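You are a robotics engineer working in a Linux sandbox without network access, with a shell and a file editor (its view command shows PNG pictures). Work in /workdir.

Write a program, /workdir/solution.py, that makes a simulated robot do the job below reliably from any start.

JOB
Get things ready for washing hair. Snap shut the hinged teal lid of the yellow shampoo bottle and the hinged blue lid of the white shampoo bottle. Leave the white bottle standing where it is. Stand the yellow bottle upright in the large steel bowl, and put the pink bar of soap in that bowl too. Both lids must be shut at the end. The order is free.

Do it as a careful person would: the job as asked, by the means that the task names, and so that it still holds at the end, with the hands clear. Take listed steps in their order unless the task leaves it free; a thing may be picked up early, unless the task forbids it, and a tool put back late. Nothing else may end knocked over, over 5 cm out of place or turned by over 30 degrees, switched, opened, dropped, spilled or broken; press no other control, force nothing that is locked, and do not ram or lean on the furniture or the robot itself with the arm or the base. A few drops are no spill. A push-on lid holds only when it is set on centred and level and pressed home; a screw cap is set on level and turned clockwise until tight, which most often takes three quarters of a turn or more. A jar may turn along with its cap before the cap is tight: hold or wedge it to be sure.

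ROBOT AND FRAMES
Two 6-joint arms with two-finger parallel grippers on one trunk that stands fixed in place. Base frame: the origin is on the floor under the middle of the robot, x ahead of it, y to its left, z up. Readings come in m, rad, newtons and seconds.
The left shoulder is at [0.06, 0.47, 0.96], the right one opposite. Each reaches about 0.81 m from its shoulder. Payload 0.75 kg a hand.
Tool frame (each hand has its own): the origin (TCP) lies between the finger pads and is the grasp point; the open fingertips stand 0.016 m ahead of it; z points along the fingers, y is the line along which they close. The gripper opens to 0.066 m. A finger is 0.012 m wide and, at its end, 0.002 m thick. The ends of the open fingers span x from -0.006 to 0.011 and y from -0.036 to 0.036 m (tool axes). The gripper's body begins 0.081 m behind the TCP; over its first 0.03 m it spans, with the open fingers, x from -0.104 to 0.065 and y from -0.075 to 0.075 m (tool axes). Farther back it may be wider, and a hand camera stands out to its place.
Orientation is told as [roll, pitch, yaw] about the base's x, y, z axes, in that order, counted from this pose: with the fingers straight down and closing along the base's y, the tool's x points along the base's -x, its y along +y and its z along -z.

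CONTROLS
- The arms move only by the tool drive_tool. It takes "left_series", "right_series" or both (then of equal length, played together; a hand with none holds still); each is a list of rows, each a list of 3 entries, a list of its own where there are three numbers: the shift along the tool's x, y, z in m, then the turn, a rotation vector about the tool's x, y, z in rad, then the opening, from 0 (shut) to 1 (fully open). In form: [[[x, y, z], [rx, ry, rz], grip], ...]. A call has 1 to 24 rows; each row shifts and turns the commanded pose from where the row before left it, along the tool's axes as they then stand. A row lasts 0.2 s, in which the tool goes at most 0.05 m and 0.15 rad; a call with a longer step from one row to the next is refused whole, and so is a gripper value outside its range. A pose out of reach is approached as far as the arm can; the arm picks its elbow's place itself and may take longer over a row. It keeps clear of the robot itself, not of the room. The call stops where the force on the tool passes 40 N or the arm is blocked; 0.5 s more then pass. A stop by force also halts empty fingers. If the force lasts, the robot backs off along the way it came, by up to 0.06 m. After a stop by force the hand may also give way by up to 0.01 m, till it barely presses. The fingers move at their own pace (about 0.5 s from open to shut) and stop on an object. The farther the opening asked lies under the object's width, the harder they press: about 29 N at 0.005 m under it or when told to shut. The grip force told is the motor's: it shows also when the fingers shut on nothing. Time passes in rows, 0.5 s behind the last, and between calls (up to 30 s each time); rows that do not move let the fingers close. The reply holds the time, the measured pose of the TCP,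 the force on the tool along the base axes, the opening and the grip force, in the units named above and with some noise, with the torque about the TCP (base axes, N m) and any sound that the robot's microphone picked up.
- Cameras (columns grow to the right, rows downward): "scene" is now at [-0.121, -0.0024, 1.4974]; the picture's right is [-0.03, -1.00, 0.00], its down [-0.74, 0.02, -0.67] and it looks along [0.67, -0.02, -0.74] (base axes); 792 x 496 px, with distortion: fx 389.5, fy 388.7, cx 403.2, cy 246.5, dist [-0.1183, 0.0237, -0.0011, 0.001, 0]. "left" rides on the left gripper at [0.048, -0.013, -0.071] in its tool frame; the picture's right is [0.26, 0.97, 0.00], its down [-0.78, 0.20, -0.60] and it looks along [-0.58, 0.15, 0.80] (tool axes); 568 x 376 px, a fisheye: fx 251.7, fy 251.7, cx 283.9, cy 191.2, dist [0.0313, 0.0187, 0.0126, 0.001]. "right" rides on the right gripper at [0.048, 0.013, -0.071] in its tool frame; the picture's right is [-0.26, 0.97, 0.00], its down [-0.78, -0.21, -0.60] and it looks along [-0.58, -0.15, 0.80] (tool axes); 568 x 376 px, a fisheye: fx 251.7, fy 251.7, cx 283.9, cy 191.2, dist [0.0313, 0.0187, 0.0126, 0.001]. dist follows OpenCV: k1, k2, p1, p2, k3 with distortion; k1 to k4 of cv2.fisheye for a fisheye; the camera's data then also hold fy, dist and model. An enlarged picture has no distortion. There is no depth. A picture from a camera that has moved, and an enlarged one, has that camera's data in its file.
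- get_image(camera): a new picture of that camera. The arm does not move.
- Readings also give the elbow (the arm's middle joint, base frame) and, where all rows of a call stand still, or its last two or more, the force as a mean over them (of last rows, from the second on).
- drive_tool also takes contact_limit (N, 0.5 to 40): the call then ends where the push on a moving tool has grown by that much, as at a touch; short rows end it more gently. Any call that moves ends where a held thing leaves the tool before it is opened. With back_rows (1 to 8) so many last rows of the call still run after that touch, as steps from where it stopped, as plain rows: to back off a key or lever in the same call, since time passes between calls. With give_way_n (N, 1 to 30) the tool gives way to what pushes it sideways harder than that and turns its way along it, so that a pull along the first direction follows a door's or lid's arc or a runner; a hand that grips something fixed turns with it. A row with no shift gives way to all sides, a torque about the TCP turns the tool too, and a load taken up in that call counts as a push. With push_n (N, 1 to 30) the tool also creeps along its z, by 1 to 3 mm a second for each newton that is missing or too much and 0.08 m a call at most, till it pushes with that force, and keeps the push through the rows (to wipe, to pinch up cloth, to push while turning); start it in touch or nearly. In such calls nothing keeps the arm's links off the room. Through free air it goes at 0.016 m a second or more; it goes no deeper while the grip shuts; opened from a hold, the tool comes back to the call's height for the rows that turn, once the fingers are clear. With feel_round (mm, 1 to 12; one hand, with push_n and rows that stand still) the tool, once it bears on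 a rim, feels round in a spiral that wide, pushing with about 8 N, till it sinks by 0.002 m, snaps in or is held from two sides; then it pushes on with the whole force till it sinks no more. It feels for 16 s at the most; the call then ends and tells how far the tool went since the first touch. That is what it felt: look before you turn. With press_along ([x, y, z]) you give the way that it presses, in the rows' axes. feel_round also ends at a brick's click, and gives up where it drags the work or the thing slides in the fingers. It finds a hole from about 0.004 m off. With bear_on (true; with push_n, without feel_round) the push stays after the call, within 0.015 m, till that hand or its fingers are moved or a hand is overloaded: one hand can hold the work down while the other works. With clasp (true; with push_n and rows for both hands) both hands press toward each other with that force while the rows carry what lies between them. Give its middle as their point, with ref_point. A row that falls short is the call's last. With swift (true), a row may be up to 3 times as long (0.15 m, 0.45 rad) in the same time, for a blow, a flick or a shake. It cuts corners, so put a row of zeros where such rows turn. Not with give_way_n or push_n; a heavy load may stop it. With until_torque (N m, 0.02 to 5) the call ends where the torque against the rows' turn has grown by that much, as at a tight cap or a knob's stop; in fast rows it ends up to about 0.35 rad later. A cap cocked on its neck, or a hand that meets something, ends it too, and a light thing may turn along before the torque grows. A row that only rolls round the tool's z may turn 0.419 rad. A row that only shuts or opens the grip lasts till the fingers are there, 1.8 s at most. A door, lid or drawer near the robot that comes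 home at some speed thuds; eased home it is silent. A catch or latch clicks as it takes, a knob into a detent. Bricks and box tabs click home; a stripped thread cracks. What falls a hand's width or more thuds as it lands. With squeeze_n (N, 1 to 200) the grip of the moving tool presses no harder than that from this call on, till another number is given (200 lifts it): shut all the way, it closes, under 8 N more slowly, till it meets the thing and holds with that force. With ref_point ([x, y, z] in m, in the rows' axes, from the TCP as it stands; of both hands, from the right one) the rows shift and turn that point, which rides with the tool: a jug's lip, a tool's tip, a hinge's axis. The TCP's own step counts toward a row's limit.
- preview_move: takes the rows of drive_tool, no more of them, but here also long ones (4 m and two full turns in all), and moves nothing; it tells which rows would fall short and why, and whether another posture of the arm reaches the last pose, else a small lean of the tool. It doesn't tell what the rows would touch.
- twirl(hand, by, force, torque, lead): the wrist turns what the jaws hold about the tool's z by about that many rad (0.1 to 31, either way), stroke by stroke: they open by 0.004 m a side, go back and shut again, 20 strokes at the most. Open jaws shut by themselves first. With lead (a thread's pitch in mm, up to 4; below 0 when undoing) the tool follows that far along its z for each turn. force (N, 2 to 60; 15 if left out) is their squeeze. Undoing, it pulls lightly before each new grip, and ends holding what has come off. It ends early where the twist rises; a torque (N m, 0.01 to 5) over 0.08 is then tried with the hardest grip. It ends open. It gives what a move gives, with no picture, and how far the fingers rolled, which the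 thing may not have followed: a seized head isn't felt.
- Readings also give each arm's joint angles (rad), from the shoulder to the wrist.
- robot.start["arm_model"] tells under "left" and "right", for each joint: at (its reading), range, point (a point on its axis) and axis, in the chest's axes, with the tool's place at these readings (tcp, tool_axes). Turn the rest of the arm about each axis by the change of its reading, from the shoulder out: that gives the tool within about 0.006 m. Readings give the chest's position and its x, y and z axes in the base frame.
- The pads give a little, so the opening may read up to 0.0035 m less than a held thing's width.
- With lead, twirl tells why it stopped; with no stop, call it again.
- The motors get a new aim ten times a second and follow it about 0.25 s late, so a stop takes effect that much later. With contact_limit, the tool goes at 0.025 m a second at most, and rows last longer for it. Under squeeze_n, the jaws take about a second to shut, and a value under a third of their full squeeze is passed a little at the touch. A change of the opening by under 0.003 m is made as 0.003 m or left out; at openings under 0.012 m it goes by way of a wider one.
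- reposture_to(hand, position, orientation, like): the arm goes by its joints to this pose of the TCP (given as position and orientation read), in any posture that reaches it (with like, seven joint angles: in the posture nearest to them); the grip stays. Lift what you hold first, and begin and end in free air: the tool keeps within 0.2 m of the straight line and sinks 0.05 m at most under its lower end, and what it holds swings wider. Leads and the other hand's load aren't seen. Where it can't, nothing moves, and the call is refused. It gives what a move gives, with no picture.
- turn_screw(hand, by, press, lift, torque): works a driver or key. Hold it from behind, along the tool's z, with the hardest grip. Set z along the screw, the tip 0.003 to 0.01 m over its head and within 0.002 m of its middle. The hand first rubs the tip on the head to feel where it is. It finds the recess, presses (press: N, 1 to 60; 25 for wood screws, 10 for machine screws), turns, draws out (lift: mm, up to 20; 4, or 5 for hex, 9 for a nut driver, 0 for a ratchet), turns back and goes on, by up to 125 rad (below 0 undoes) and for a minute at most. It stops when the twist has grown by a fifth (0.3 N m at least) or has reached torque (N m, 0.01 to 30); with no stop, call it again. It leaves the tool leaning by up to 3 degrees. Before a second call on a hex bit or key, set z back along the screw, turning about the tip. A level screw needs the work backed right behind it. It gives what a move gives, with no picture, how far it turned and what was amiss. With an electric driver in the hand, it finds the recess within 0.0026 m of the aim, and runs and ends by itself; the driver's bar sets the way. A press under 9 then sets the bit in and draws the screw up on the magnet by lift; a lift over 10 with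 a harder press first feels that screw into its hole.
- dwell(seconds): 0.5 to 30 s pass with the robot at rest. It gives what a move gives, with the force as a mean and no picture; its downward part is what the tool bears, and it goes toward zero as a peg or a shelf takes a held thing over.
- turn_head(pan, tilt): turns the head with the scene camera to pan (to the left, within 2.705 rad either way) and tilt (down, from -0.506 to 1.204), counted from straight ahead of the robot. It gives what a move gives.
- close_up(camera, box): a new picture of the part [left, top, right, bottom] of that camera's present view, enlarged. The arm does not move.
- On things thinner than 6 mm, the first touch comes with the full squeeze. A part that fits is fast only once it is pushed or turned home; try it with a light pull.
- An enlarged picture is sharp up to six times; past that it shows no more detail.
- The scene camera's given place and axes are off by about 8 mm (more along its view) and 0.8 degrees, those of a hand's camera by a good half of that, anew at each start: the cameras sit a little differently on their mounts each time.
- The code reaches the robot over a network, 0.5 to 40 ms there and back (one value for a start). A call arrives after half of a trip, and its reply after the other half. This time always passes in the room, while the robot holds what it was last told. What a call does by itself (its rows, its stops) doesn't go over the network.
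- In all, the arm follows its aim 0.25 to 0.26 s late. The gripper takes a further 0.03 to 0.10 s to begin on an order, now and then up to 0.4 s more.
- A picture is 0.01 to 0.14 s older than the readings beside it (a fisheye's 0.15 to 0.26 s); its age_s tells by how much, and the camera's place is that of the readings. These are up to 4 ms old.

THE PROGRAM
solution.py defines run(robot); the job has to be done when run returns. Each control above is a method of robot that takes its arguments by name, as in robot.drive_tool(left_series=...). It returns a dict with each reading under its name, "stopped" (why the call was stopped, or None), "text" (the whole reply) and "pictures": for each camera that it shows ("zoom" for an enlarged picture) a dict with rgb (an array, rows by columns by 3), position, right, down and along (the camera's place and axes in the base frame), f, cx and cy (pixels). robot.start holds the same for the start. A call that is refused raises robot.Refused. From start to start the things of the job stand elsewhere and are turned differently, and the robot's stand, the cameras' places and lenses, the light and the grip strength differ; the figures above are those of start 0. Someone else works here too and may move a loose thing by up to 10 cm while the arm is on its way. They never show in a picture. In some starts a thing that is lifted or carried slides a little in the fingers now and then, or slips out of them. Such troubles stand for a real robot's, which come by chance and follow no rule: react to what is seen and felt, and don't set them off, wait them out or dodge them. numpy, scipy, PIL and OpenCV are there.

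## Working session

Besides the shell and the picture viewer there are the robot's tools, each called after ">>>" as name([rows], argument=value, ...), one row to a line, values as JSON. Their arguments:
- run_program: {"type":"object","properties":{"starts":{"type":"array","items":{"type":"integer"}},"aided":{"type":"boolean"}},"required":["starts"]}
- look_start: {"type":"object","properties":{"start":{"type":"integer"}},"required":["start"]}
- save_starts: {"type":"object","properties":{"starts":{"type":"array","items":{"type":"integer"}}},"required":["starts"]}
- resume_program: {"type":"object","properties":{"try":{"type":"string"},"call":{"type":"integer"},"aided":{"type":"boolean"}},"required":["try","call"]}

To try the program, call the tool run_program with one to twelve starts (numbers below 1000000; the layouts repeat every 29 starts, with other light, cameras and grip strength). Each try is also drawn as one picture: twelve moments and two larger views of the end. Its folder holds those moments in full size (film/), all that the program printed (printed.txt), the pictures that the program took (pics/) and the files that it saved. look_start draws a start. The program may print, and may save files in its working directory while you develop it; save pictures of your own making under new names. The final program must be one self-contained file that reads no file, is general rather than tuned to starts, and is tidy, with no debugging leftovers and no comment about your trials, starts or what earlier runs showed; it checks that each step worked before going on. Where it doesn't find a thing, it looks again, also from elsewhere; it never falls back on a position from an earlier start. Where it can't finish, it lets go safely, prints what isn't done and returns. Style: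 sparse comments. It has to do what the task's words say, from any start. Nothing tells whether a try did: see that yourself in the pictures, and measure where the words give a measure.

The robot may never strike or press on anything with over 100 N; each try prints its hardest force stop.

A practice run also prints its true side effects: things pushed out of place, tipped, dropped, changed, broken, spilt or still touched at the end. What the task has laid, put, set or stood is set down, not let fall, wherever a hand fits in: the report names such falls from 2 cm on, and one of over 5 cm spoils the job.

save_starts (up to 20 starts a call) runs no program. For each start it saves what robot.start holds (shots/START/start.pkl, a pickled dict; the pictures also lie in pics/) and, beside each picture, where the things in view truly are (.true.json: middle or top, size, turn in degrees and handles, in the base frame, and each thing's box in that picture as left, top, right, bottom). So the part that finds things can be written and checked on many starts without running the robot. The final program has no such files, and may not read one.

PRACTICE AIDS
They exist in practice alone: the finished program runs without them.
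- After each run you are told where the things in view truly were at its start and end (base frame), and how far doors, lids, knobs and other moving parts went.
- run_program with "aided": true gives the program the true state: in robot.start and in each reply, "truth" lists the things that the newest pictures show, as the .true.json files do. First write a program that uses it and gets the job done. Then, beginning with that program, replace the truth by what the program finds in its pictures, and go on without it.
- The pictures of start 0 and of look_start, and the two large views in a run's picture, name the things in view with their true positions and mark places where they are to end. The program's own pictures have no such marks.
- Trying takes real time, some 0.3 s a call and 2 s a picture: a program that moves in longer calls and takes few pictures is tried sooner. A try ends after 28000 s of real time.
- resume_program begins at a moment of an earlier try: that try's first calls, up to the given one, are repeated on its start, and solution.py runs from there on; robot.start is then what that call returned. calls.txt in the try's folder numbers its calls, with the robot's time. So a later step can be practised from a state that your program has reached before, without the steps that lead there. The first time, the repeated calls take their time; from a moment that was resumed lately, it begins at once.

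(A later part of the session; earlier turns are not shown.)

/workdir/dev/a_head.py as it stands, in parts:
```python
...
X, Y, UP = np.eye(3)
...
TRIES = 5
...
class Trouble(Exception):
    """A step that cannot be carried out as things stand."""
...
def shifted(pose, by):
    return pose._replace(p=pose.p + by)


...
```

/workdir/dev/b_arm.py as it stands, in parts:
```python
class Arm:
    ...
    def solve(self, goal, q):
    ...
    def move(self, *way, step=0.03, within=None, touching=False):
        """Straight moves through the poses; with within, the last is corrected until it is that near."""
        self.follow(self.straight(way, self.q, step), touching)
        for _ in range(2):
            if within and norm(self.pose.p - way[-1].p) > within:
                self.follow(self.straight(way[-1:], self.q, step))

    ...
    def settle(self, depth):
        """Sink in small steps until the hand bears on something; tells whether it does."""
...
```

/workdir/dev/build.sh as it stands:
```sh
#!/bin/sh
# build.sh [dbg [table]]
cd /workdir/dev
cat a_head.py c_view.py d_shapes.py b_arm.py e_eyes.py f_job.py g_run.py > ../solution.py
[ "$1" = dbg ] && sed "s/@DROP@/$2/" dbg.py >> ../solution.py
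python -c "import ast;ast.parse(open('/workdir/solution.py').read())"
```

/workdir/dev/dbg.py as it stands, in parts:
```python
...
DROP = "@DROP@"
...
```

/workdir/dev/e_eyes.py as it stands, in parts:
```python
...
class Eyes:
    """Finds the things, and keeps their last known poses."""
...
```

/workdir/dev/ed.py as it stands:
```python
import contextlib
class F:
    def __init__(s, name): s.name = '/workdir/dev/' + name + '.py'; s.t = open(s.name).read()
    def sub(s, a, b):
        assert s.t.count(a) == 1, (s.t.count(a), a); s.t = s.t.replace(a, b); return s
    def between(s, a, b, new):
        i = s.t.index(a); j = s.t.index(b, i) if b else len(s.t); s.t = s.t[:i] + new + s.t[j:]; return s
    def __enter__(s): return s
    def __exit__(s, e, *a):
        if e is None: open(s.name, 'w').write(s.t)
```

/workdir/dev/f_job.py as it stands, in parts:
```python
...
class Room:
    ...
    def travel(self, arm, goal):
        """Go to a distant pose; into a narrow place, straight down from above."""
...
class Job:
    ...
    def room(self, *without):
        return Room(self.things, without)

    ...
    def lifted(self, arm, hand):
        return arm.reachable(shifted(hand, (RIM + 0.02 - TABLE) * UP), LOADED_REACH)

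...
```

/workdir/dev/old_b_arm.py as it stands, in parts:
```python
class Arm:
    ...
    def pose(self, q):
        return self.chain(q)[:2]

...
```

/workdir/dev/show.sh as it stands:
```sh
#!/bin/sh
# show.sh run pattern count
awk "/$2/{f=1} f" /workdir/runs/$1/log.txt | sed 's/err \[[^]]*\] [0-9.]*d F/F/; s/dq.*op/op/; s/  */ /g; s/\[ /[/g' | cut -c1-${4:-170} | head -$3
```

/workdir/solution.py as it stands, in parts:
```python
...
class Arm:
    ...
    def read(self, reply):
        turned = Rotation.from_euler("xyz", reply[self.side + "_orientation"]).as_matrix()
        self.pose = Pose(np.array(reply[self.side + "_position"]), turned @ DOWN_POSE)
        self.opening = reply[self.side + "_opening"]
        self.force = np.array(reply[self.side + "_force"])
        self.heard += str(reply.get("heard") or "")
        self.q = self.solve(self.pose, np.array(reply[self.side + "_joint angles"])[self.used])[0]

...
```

```bash
cd /workdir/dev; cat > /tmp/e.py <<'EOF'
from ed import F
with F('b_arm') as f:
    f.sub('''            q[:3] += np.clip(np.linalg.solve(np.cross(axes[:3], points[4] - points[:3]).T, wrist - points[4]), -0.5, 0.5)
''', '''            J = np.cross(axes[:3], points[4] - points[:3]).T
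            q[:3] += np.clip(np.linalg.solve(J, wrist - points[4]), -0.5, 0.5)
''')
with F('f_job') as f:
    f.sub('''                options.append((cost + lay_cost + 10 * abs(back) + 0.2 * (back * tilt < 0) + 0.1 * steep, (choice, steep)))
''', '''                cost += lay_cost + 10 * abs(back) + 0.2 * (back * tilt < 0) + 0.1 * steep
                options.append((cost, (choice, steep)))
''')
    f.sub('''        self.room().travel(arm, self.lifted(arm, arm.taken_at))
        arm.move(shifted(arm.taken_at, 0.015 * UP), step=0.012)
        arm.settle(0.04)
''', '''        with suppress(Trouble):
            self.room().travel(arm, self.lifted(arm, arm.taken_at))
            arm.move(shifted(arm.taken_at, 0.015 * UP), step=0.012)
        arm.settle(arm.pose.p[2] - arm.taken_at.p[2] + 0.025)
''')
with F('g_run') as f:
    f.sub('6 * TRIES', '8 * TRIES')
    f.sub('except (Trouble, robot.Refused) as trouble', 'except (Trouble, robot.Refused, ValueError, cv2.error) as trouble')
with F('dbg') as f:
    f.sub('_run = run\n', '''_find = Eyes.find
def find(self, name, camera, view):
    if DROP == 'blind' and camera == 'scene' and name != 'white bottle' and name not in self.things and name not in DONE: return None
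    r = _find(self, name, camera, view)
    if r: DONE.append(name) if DROP == 'blind' else None
    return r
Eyes.find = find
_way = Job.lay_way; _sway = Job.plan_stand
if DROP == 'fail':
    def check_bowl(self): raise Trouble('injected')
    Eyes.check_bowl = check_bowl; TRIES = 2
_run = run
''')
EOF
PYTHONPATH=. python /tmp/e.py; ./build.sh dbg blind
```

```text
(no output)
```

>>> run_program(starts=[126,145,146], aided=true)

```text
start 126: the program ran to its end; ended at 165 s after 135 calls; force stops 0; side effects: none; picture: runs/030_start126/film.png
truly, at the start (base frame, m): shampoo bottle flip lid middle [0.502, -0.29, 1.066], turned to 100.0 degrees (shut 0.0, open 150.0); junior shampoo bottle flip lid middle [0.519, 0.214, 1.064], turned to 110.0 degrees (shut 0.0, open 150.0); junior shampoo bottle middle [0.549, 0.223, 0.947], turned 106.0 degrees; steel mixing bowl middle [0.474, -0.059, 0.912], turned 79.0 degrees; bar of soap middle [0.435, 0.21, 0.865], turned 139.0 degrees; shampoo bottle middle [0.53, -0.29, 0.947], turned 90.0 degrees
truly, at the end (base frame, m): shampoo bottle flip lid middle [0.53, -0.29, 1.05], turned to -0.0 degrees (shut 0.0, open 150.0); junior shampoo bottle flip lid middle [0.459, -0.077, 1.054], turned to -0.0 degrees (shut 0.0, open 150.0); junior shampoo bottle middle [0.459, -0.077, 0.951], turned 119.0 degrees; steel mixing bowl middle [0.474, -0.059, 0.912], turned 79.0 degrees; bar of soap middle [0.5, -0.047, 0.869], turned 115.0 degrees
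truly, parts that move: shampoo bottle flip lid turns from 0 (shut) to 150 (open) degrees: 100 at the start, -0 to 100 on the way, -0 at the end; junior shampoo bottle flip lid turns from 0 (shut) to 150 (open) degrees: 110 at the start, -0 to 110 on the way, -0 at the end; right table drawer slides from 0 (shut) to 320 (open) mm: 0 at the start, 0 to 0 on the way, 0 at the end; left bulb wall of the blue bottle slides from 0 (shut) to 4 (open) mm: -0 at the start, -0 to -0 on the way, -0 at the end; right bulb wall of the blue bottle slides from 0 (shut) to 4 (open) mm: -0 at the start, -0 to -0 on the way, -0 at the end; left table drawer slides from 0 (shut) to 320 (open) mm: 0 at the start, 0 to 0 on the way, 0 at the end; left bulb wall of the serum bottle slides from 0 (shut) to 4 (open) mm: -0 at the start, -0 to -0 on the way, -0 at the end
Done.

start 145: the program ran to its end; ended at 186 s after 144 calls; force stops 0; side effects: none; picture: runs/030_start145/film.png
truly, at the start (base frame, m): shampoo bottle flip lid middle [0.552, -0.24, 1.066], turned to 100.0 degrees (shut 0.0, open 150.0); junior shampoo bottle flip lid middle [0.493, 0.345, 1.064], turned to 110.0 degrees (shut 0.0, open 150.0); junior shampoo bottle middle [0.516, 0.323, 0.947], turned 46.0 degrees; steel mixing bowl middle [0.521, -0.005, 0.912], turned 83.0 degrees; bar of soap middle [0.481, 0.228, 0.865], turned -165.0 degrees; shampoo bottle middle [0.58, -0.24, 0.947], turned 90.0 degrees
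truly, at the end (base frame, m): shampoo bottle flip lid middle [0.58, -0.24, 1.05], turned to -0.0 degrees (shut 0.0, open 150.0); junior shampoo bottle flip lid middle [0.497, -0.028, 1.054], turned to -0.0 degrees (shut 0.0, open 150.0); junior shampoo bottle middle [0.497, -0.028, 0.951], turned -46.0 degrees; steel mixing bowl middle [0.521, -0.005, 0.912], turned 83.0 degrees; bar of soap middle [0.541, 0.001, 0.869], turned 133.0 degrees
truly, parts that move: shampoo bottle flip lid turns from 0 (shut) to 150 (open) degrees: 100 at the start, -0 to 100 on the way, -0 at the end; junior shampoo bottle flip lid turns from 0 (shut) to 150 (open) degrees: 110 at the start, 0 to 110 on the way, -0 at the end; right table drawer slides from 0 (shut) to 320 (open) mm: 0 at the start, 0 to 0 on the way, 0 at the end; right bulb wall of the blue bottle slides from 0 (shut) to 4 (open) mm: -0 at the start, -0 to -0 on the way, -0 at the end; left bulb wall of the blue bottle slides from 0 (shut) to 4 (open) mm: -0 at the start, -0 to -0 on the way, -0 at the end; left table drawer slides from 0 (shut) to 320 (open) mm: 0 at the start, 0 to 0 on the way, 0 at the end; left bulb wall of the serum bottle slides from 0 (shut) to 4 (open) mm: -0 at the start, -0 to -0 on the way, -0 at the end
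Done.

start 146: the program ran to its end; ended at 200 s after 159 calls; force stops 0; side effects: none; picture: runs/030_start146/film.png
truly, at the start (base frame, m): shampoo bottle flip lid middle [0.552, -0.29, 1.066], turned to 100.0 degrees (shut 0.0, open 150.0); junior shampoo bottle flip lid middle [0.519, 0.195, 1.064], turned to 110.0 degrees (shut 0.0, open 150.0); junior shampoo bottle middle [0.55, 0.191, 0.947], turned 82.0 degrees; steel mixing bowl middle [0.517, -0.073, 0.912], turned -100.0 degrees; bar of soap middle [0.463, 0.258, 0.865], turned -57.0 degrees; shampoo bottle middle [0.58, -0.29, 0.947], turned 90.0 degrees
truly, at the end (base frame, m): shampoo bottle flip lid middle [0.58, -0.29, 1.05], turned to -0.0 degrees (shut 0.0, open 150.0); junior shampoo bottle flip lid middle [0.505, -0.054, 1.054], turned to -0.0 degrees (shut 0.0, open 150.0); junior shampoo bottle middle [0.505, -0.053, 0.951], turned 50.0 degrees; steel mixing bowl middle [0.517, -0.073, 0.912], turned -101.0 degrees; bar of soap middle [0.541, -0.091, 0.869], turned -127.0 degrees
truly, parts that move: shampoo bottle flip lid turns from 0 (shut) to 150 (open) degrees: 100 at the start, -0 to 100 on the way, -0 at the end; junior shampoo bottle flip lid turns from 0 (shut) to 150 (open) degrees: 110 at the start, 0 to 110 on the way, -0 at the end; right table drawer slides from 0 (shut) to 320 (open) mm: 0 at the start, 0 to 0 on the way, 0 at the end; right bulb wall of the blue bottle slides from 0 (shut) to 4 (open) mm: -0 at the start, -0 to -0 on the way, -0 at the end; left bulb wall of the blue bottle slides from 0 (shut) to 4 (open) mm: -0 at the start, -0 to -0 on the way, -0 at the end; left table drawer slides from 0 (shut) to 320 (open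) mm: 0 at the start, 0 to 0 on the way, 0 at the end
Trouble: the right arm did not get there: it fell short
Done.
```

```bash
cd /workdir/dev; head -24 ../runs/030_start145/log.txt | cut -c1-200; echo; grep -B8 -A8 TROUBLE ../runs/030_start146/log.txt | cut -c1-220 | head -40; ./build.sh dbg fail
```

```text
> take_stock
  #2 l t=6.3 to [0.25 0.52 1.2 ] err [-0.6  4.2 -0.9] 1.0d F [11.  1. 14.] q [ 1.5   0.02  2.06 -0.29] dq 0.04 op 0.0661 s[0.481, 0.228, 0.865] y-165 t0 y[0.516, 0.323, 0.947] y46 t0 ylid 110.0 w[0.58
  #3 r t=8.2 to [ 0.25 -0.52  1.2 ] err [-1.5  0.1  0.5] 0.4d F [ 2. -0. -8.] q [ 1.5   0.01  2.06 -0.26] dq 0.01 op 0.0661 
  fit1 white bottle q=1.00 p [ 0.588 -0.248  1.046] yaw 0 up [0.2 0.6] lid 101 moved [6.2 2.8 0.2] | err [ 8.4 -8.   1.2] 0.2d lid 100.0 0.2s
  survey: missing ['yellow bottle', 'soap'] score 0.71 shift [0.   0.   0.01] bowl err [  9. -10.] 
  survey: missing ['yellow bottle', 'soap'] score 0.71 shift [0.   0.   0.01] bowl err [  9. -10.] 
  survey: missing ['yellow bottle', 'soap'] score 0.71 shift [0.   0.   0.01] bowl err [  9. -10.] 
  #13 l t=18.8 to [0.3  0.3  1.15] err [ 0.7 -3.3 -3.6] 0.1d F [-10.   8. -10.] q [ 1.47 -0.    1.84  0.62] dq 0.01 op 0.0661 
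  fit2 yellow bottle q=0.83 p [0.521 0.323 1.045] yaw -48 up [ 0.3 -4.2] lid 110 moved [11.5 -5.2 -0.5] | err [4.8 0.2 0.5] -4.2d lid 110.0 0.4s
  fit3 yellow bottle q=0.26 p [0.719 0.363 0.896] yaw -92 up [56.3 10.4] lid 76 moved [-65.7 -15.7  24.1] | err [ 203.    40.5 -148.9] -47.9d lid 110.0 0.2s
  fit4 yellow bottle q=0.82 p [0.521 0.323 1.045] yaw -49 up [ 0.3 -4.2] lid 110 moved [-51.  -16.6  35.3] | err [5.4 0.4 0.3] -4.4d lid 110.0 0.3s
  fit5 soap q=0.99 p [0.474 0.245 0.871] yaw 12 up [ 1.8 -0.6] lid 0 moved [3.5 2.2 4.2] | err [-6.6 16.6  6.2] -3.5d lid 0 0.0s
  survey: missing [] score 0.71 shift [0.   0.   0.01] bowl err [  9. -10.] 
  #19 l t=24.3 to [0.25 0.52 1.2 ] err [-5.4  2.6  3.2] 0.2d F [7. 0. 6.] q [ 1.49 -0.    2.08 -0.27] dq 0.02 op 0.0661 
> shut white bottle
> sweep white bottle
> plan_sweep white bottle
< plan_sweep 0.3s ((0.04845009013760471), (0.9599310885968813))
  #20 r t=28.7 to [ 0.463 -0.285  1.107] err [ 1.  -2.4 -6. ] 0.8d F [-1. -0.  6.] q [ 1.92 -0.77  0.7   0.98] dq 0.01 op 0.0661 
  fit6 white bottle q=0.82 p [ 0.576 -0.231  1.05 ] yaw 3 up [-1.   0.2] lid 96 moved [-12.9  17.5   3.4] | err [-4.5  9.4  4.6] 3.1d lid 100.0 0.1s
  fit7 white bottle q=0.96 p [ 0.575 -0.232  1.05 ] yaw 3 up [-1.4 -0.1] lid 95 moved [-0.8 -1.1  0.3] | err [-5.3  8.4  4.9] 2.6d lid 100.0 0.1s
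  #23 r t=30.5 to [ 0.486 -0.269  1.084] err [-0.4  2.7  1.6] 0.6d F [-10.  -8.  -2.] q [ 1.88 -0.85  0.66  1.1 ] dq 0.02 op 0.0661 
  #24 r t=31.6 to [ 0.486 -0.269  1.084] err [ 1.  -0.5  0.3] 0.0d F [-9. -5. -3.] q [ 1.88 -0.83  0.66  1.07] dq 0.01 op 0.0661 
  fit8 white bottle q=0.95 p [ 0.573 -0.233  1.048] yaw 3 up [-1.4 -0.5] lid 92 moved [-1.5 -1.2 -2. ] | err [-6.8  7.2  2.9] 2.5d lid 100.0 0.1s

> grasp soap
  #101 grip 0.0 0.0515 33.0 s[0.485, 0.0, 1.141] y-13 t89
  #102 grip 1.0 0.0656 0.0 s[0.485, 0.0, 1.139] y-13 t89
  #103 l t=128.1 to [0.449 0.09  1.138] err [2.  2.  2.7] 0.5d F [ 17. -10.  -1.] q [ 1.72  1.81  0.97 -0.41] dq 0.01 op 0.0656 
  #104 l t=132.8 to [0.25 0.52 1.2 ] err [-2.9  4.9 -1.4] 1.1d F [ 3.  1. -9.] q [ 1.51  0.02  2.06 -0.29] dq 0.05 op 0.0656 s[0.485, 0.0, 1.138] y-13 t89
  fit34 soap q=0.96 p [0.472 0.004 1.134] yaw 170 up [ 9.8 56. ] lid 0 moved [ 1.5  1.9 -3.4] | err [-13.5   3.9  -4.2] 2.6d lid 0 0.0s
> lay_soap
  ?? call 106 right hand out of reach, approached as far as the arm can: row 11 (row 11: the arm can't take that pose from this posture; short by 0.004 m and 0.035 rad) [-0.3  -0.43  0.    1.51  0.01  2.06 -0.28] [ 0.61 
< lay_soap TROUBLE the right arm did not get there: it fell short
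< deliver_soap TROUBLE the right arm did not get there: it fell short
< take_soap TROUBLE the right arm did not get there: it fell short
> take_stock
  fit35 white bottle q=1.00 p [ 0.581 -0.288  1.047] yaw -2 up [0.  0.3] lid 6 moved [ 0.9 -0.3 -0.1] | err [0.1 1.9 2.1] -2.2d lid -0.0 0.1s
  fit36 yellow bottle q=1.00 p [0.55  0.19  1.042] yaw -10 up [0.3 0.5] lid 3 moved [ 2.3  0.6 -1.2] | err [-0.4 -0.8 -2.6] -2.4d lid -0.0 0.1s
  survey: missing [] score 0.76 shift [-0.001  0.009  0.003] bowl err [ 2. -1.] s[0.669, -0.04, 1.188] y-79 t96
> deliver_soap
> lay_soap
  #111 r t=140.3 to [ 0.508 -0.083  1.03 ] err [-0.8  4.3  4.8] 1.0d F [-4. -4. -3.] q [0.68 0.   1.44 0.  ] dq 0.01 op 0.052 s[0.52, -0.072, 1.024] y-134 t175
  fit37 soap q=0.99 p [ 0.519 -0.068  1.026] yaw 41 up [0.5 1.7] lid 0 moved [ 2.7 -2.1  0.1] | err [-0.5  3.5  1.7] -4.8d lid 0 0.0s
```

>>> run_program(starts=[147,148], aided=true)

```text
start 147: the program ran to its end; ended at 244 s after 214 calls; force stops 0; side effects: none; picture: runs/031_start147/film.png
truly, at the start (base frame, m): shampoo bottle flip lid middle [0.452, -0.29, 1.066], turned to 100.0 degrees (shut 0.0, open 150.0); junior shampoo bottle flip lid middle [0.558, 0.253, 1.064], turned to 110.0 degrees (shut 0.0, open 150.0); junior shampoo bottle middle [0.527, 0.245, 0.947], turned -76.0 degrees; steel mixing bowl middle [0.422, -0.066, 0.912], turned 176.0 degrees; bar of soap middle [0.358, 0.247, 0.865], turned -94.0 degrees; shampoo bottle middle [0.48, -0.29, 0.947], turned 90.0 degrees
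truly, at the end (base frame, m): shampoo bottle flip lid middle [0.48, -0.29, 1.05], turned to -0.0 degrees (shut 0.0, open 150.0); junior shampoo bottle flip lid middle [0.524, 0.24, 1.05], turned to -0.0 degrees (shut 0.0, open 150.0); junior shampoo bottle middle [0.524, 0.24, 0.947], turned -75.0 degrees; steel mixing bowl middle [0.422, -0.066, 0.912], turned 176.0 degrees; bar of soap middle [0.43, 0.209, 0.865], turned -84.0 degrees; shampoo bottle middle [0.48, -0.29, 0.947], turned 90.0 degrees
truly, parts that move: shampoo bottle flip lid turns from 0 (shut) to 150 (open) degrees: 100 at the start, -0 to 100 on the way, -0 at the end; junior shampoo bottle flip lid turns from 0 (shut) to 150 (open) degrees: 110 at the start, -0 to 110 on the way, -0 at the end; right table drawer slides from 0 (shut) to 320 (open) mm: 0 at the start, 0 to 0 on the way, 0 at the end; left bulb wall of the blue bottle slides from 0 (shut) to 4 (open) mm: -0 at the start, -0 to -0 on the way, -0 at the end; right bulb wall of the blue bottle slides from 0 (shut) to 4 (open) mm: -0 at the start, -0 to -0 on the way, -0 at the end; left table drawer slides from 0 (shut) to 320 (open) mm: 0 at the start, 0 to 0 on the way, 0 at the end; left bulb wall of the serum bottle slides from 0 (shut) to 4 (open) mm: -0 at the start, -0 to -0 on the way, -0 at the end
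Trouble: the soap is not where it was
Trouble: injected
Trouble: injected
Trouble: injected
Trouble: injected
Trouble: injected
Trouble: injected
Trouble: injected
Not done: put the soap in the bowl; stand the yellow bottle in the bowl

start 148: the program ran to its end; ended at 272 s after 229 calls; force stops 0; side effects: none; picture: runs/031_start148/film.png
truly, at the start (base frame, m): shampoo bottle flip lid middle [0.552, -0.24, 1.066], turned to 100.0 degrees (shut 0.0, open 150.0); junior shampoo bottle flip lid middle [0.576, 0.337, 1.064], turned to 110.0 degrees (shut 0.0, open 150.0); junior shampoo bottle middle [0.607, 0.341, 0.947], turned 98.0 degrees; steel mixing bowl middle [0.504, -0.04, 0.912], turned -82.0 degrees; bar of soap middle [0.488, 0.311, 0.865], turned -22.0 degrees; shampoo bottle middle [0.58, -0.24, 0.947], turned 90.0 degrees
truly, at the end (base frame, m): shampoo bottle flip lid middle [0.58, -0.24, 1.05], turned to -0.0 degrees (shut 0.0, open 150.0); junior shampoo bottle flip lid middle [0.612, 0.331, 1.05], turned to -0.0 degrees (shut 0.0, open 150.0); junior shampoo bottle middle [0.612, 0.331, 0.947], turned 97.0 degrees; steel mixing bowl middle [0.504, -0.04, 0.912], turned -82.0 degrees; bar of soap middle [0.496, 0.306, 0.865], turned -21.0 degrees
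truly, parts that move: shampoo bottle flip lid turns from 0 (shut) to 150 (open) degrees: 100 at the start, -0 to 100 on the way, -0 at the end; junior shampoo bottle flip lid turns from 0 (shut) to 150 (open) degrees: 110 at the start, -0 to 110 on the way, -0 at the end; right table drawer slides from 0 (shut) to 320 (open) mm: 0 at the start, 0 to 0 on the way, 0 at the end; left bulb wall of the blue bottle slides from 0 (shut) to 4 (open) mm: -0 at the start, -0 to -0 on the way, -0 at the end; left table drawer slides from 0 (shut) to 320 (open) mm: 0 at the start, 0 to 0 on the way, 0 at the end; left bulb wall of the serum bottle slides from 0 (shut) to 4 (open) mm: -0 at the start, -0 to -0 on the way, -0 at the end; right bulb wall of the serum bottle slides from 0 (shut) to 4 (open) mm: -0 at the start, -0 to -0 on the way, -0 at the end; right bulb wall of the blue bottle slides from 0 (shut) to 4 (open) mm: -0 at the start, -0 to -0 on the way, -0 at the end
Trouble: injected
Trouble: injected
Trouble: injected
Trouble: injected
Trouble: injected
Trouble: injected
Trouble: injected
Trouble: injected
Not done: put the soap in the bowl; stand the yellow bottle in the bowl
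```

```bash
cd /workdir/dev; grep -n -E 'call 106' ../runs/030_start146/log.txt | cut -c1-600; ./show.sh 030_start146 '> hand_over' 22 200; echo; grep -l 'fell short' ../runs/02[5-9]_*/printed.txt ../runs/03*/printed.txt; grep -c '??' ../runs/02[7-9]_*/log.txt | grep -v ':0'
```

```text
126:  ?? call 106 right hand out of reach, approached as far as the arm can: row 11 (row 11: the arm can't take that pose from this posture; short by 0.004 m and 0.035 rad) [-0.3  -0.43  0.    1.51  0.01  2.06 -0.28] [ 0.61  0.67  0.    0.85 -0.6  -0.02 -0.25]
> hand_over
 #92 l t=111.5 to [0.462 0.015 1.139] F [-14. 11. -3.] q [1.48 1.82 0.81 -0.36] op 0.0522 s[0.483, 0.001, 1.142] y-13 t89
 fit30 soap q=0.88 p [0.479 -0.003 1.139] yaw 169 up [11.2 56.1] lid 0 moved [-0.3 -0.9 1.4] | err [-4. -4.4 -3.2] 1.7d lid 0 0.0s
 #95 r t=119.4 to [0.505 -0.087 1.142] F [-20. -8. -4.] q [1.08 -1.61 -1.36 -0.04] op 0.066 s[0.484, 0.0, 1.142] y-13 t89
 fit31 soap q=0.99 p [0.469 0. 1.137] yaw 169 up [10.4 56.2] lid 0 moved [-10.2 3.9 -1.7] | err [-15.2 0.5 -4.9] 2.2d lid 0 0.0s
 fit32 soap q=0.97 p [0.469 0. 1.137] yaw 169 up [10.4 56.2] lid 0 moved [0.3 -0. -0.1] | err [-14.8 0.4 -5.1] 2.1d lid 0 0.0s
 #98 r t=121.0 to [0.489 -0.039 1.137] F [-20. -11. -5.] q [1.07 -1.58 -1.25 0.02] op 0.066 
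 fit33 soap q=0.96 p [0.47 0.002 1.137] yaw 168 up [11.1 55.9] lid 0 moved [0.9 1.5 0.2] | err [-14. 2. -4.8] 1.2d lid 0 0.0s
 #100 r t=122.1 to [0.485 -0.008 1.136] F [-22. -14. -5.] q [0.98 -1.64 -1.19 0.1 ] op 0.066 
> grasp soap
 #101 grip 0.0 0.0515 33.0 s[0.485, 0.0, 1.141] y-13 t89
 #102 grip 1.0 0.0656 0.0 s[0.485, 0.0, 1.139] y-13 t89
 #103 l t=128.1 to [0.449 0.09 1.138] F [17. -10. -1.] q [1.72 1.81 0.97 -0.41] op 0.0656 
 #104 l t=132.8 to [0.25 0.52 1.2 ] F [3. 1. -9.] q [1.51 0.02 2.06 -0.29] op 0.0656 s[0.485, 0.0, 1.138] y-13 t89
 fit34 soap q=0.96 p [0.472 0.004 1.134] yaw 170 up [9.8 56. ] lid 0 moved [1.5 1.9 -3.4] | err [-13.5 3.9 -4.2] 2.6d lid 0 0.0s
> lay_soap
 ?? call 106 right hand out of reach, approached as far as the arm can: row 11 (row 11: the arm can't take that pose from this posture; short by 0.004 m and 0.035 rad) [-0.3 -0.43 0. 1.51 0.01 2.06 -0
< lay_soap TROUBLE the right arm did not get there: it fell short
< deliver_soap TROUBLE the right arm did not get there: it fell short
< take_soap TROUBLE the right arm did not get there: it fell short
> take_stock
 fit35 white bottle q=1.00 p [0.581 -0.288 1.047] yaw -2 up [0. 0.3] lid 6 moved [0.9 -0.3 -0.1] | err [0.1 1.9 2.1] -2.2d lid -0.0 0.1s

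../runs/030_start146/printed.txt
```

```bash
cd /workdir/runs; cat 02[5-9]_*/printed.txt 030_*/printed.txt | sort | uniq -c | sort -rn; grep -E '^(10[4-9]|11[01])\b' 030_start146/calls.txt | cut -c1-260
```

```text
     47 Done.
     13 Trouble: there is no safe way to stand the yellow bottle up
      7 Trouble: the yellow bottle's lid did not click
      6 Trouble: the yellow bottle's lid has not swung over
      6 Trouble: the left hand does not see the yellow bottle
      4 Trouble: the yellow bottle does not come down freely on the floor of the bowl
      4 Trouble: the left hand does not see the soap
      4 Trouble: the left arm did not get there: stopped in row 4 (left hand): the held thing left the tool; the commanded pose is now the measured one
      4 Trouble: dropped on purpose
      3 Trouble: the yellow bottle's lid does not follow the finger
      3 Trouble: the soap is not where it was
      2 Trouble: the left arm did not get there: stopped in row 4 (left hand): the force on the tool passed its limit at 40 N (the readings are from after the stop); the commanded pose is now the measured one
      2 Not done: snap the yellow bottle's lid shut
      1 Trouble: there is no safe way to stand the yellow bottle in the bowl
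      1 Trouble: the yellow bottle slid down in the fingers
      1 Trouble: the yellow bottle is not where it was
      1 Trouble: the white bottle's lid does not follow the finger
      1 Trouble: the right arm did not get there: it fell short
      1 Trouble: the left arm has no clear way
      1 Trouble: the left arm did not get there: stopped in row 7 (left hand): the held thing left the tool; the commanded pose is now the measured one
      1 Trouble: the left arm did not get there: stopped in row 6 (left hand): the held thing left the tool; the commanded pose is now the measured one
      1 Trouble: the left arm did not get there: stopped in row 5 (left hand): the force on the tool passed its limit at 40 N (the readings are from after the stop); the commanded pose is now the measured one
      1 Not done: stand the yellow bottle in the bowl
      1 Not done: snap the yellow bottle's lid shut; stand the yellow bottle in the bowl
104 132.8 s drive_tool
105 132.8 s get_image
106 135.8 s drive_tool
107 135.8 s get_image
108 135.9 s close_up
109 136.1 s close_up
110 136.2 s close_up
111 140.3 s drive_tool
```

```bash
cd /workdir/dev; ./build.sh; cat > unused.py <<'EOF'
import ast, collections, re
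src = open('/workdir/solution.py').read(); tree = ast.parse(src)
words = collections.Counter(re.findall(r'[A-Za-z_]\w*', src))
names = {n.name for n in ast.walk(tree) if isinstance(n, (ast.FunctionDef, ast.ClassDef))}
names |= {n.id for n in ast.walk(tree) if isinstance(n, ast.Name) and isinstance(n.ctx, ast.Store)}
names |= {n.attr for n in ast.walk(tree) if isinstance(n, ast.Attribute) and isinstance(n.ctx, ast.Store)}
names |= {a.asname or a.name for n in ast.walk(tree) if isinstance(n, (ast.Import, ast.ImportFrom)) for a in n.names}
print('once:', sorted(n for n in names if words[n] < 2))
for f in ast.walk(tree):
    if isinstance(f, ast.FunctionDef):
        st = {n.id for n in ast.walk(f) if isinstance(n, ast.Name) and isinstance(n.ctx, ast.Store)} | {a.arg for a in f.args.args}
        ld = {n.id for n in ast.walk(f) if isinstance(n, ast.Name) and isinstance(n.ctx, ast.Load)}
        if st - ld - {'_', 'self'}: print(f.name, st - ld - {'_', 'self'})
print(len(src.splitlines()), 'lines; longest', max(map(len, src.splitlines())))
EOF
python unused.py; cp ../solution.py /workdir/dev/clean_v1.py; ./build.sh dbg
```

```text
once: ['run']
1350 lines; longest 120
```

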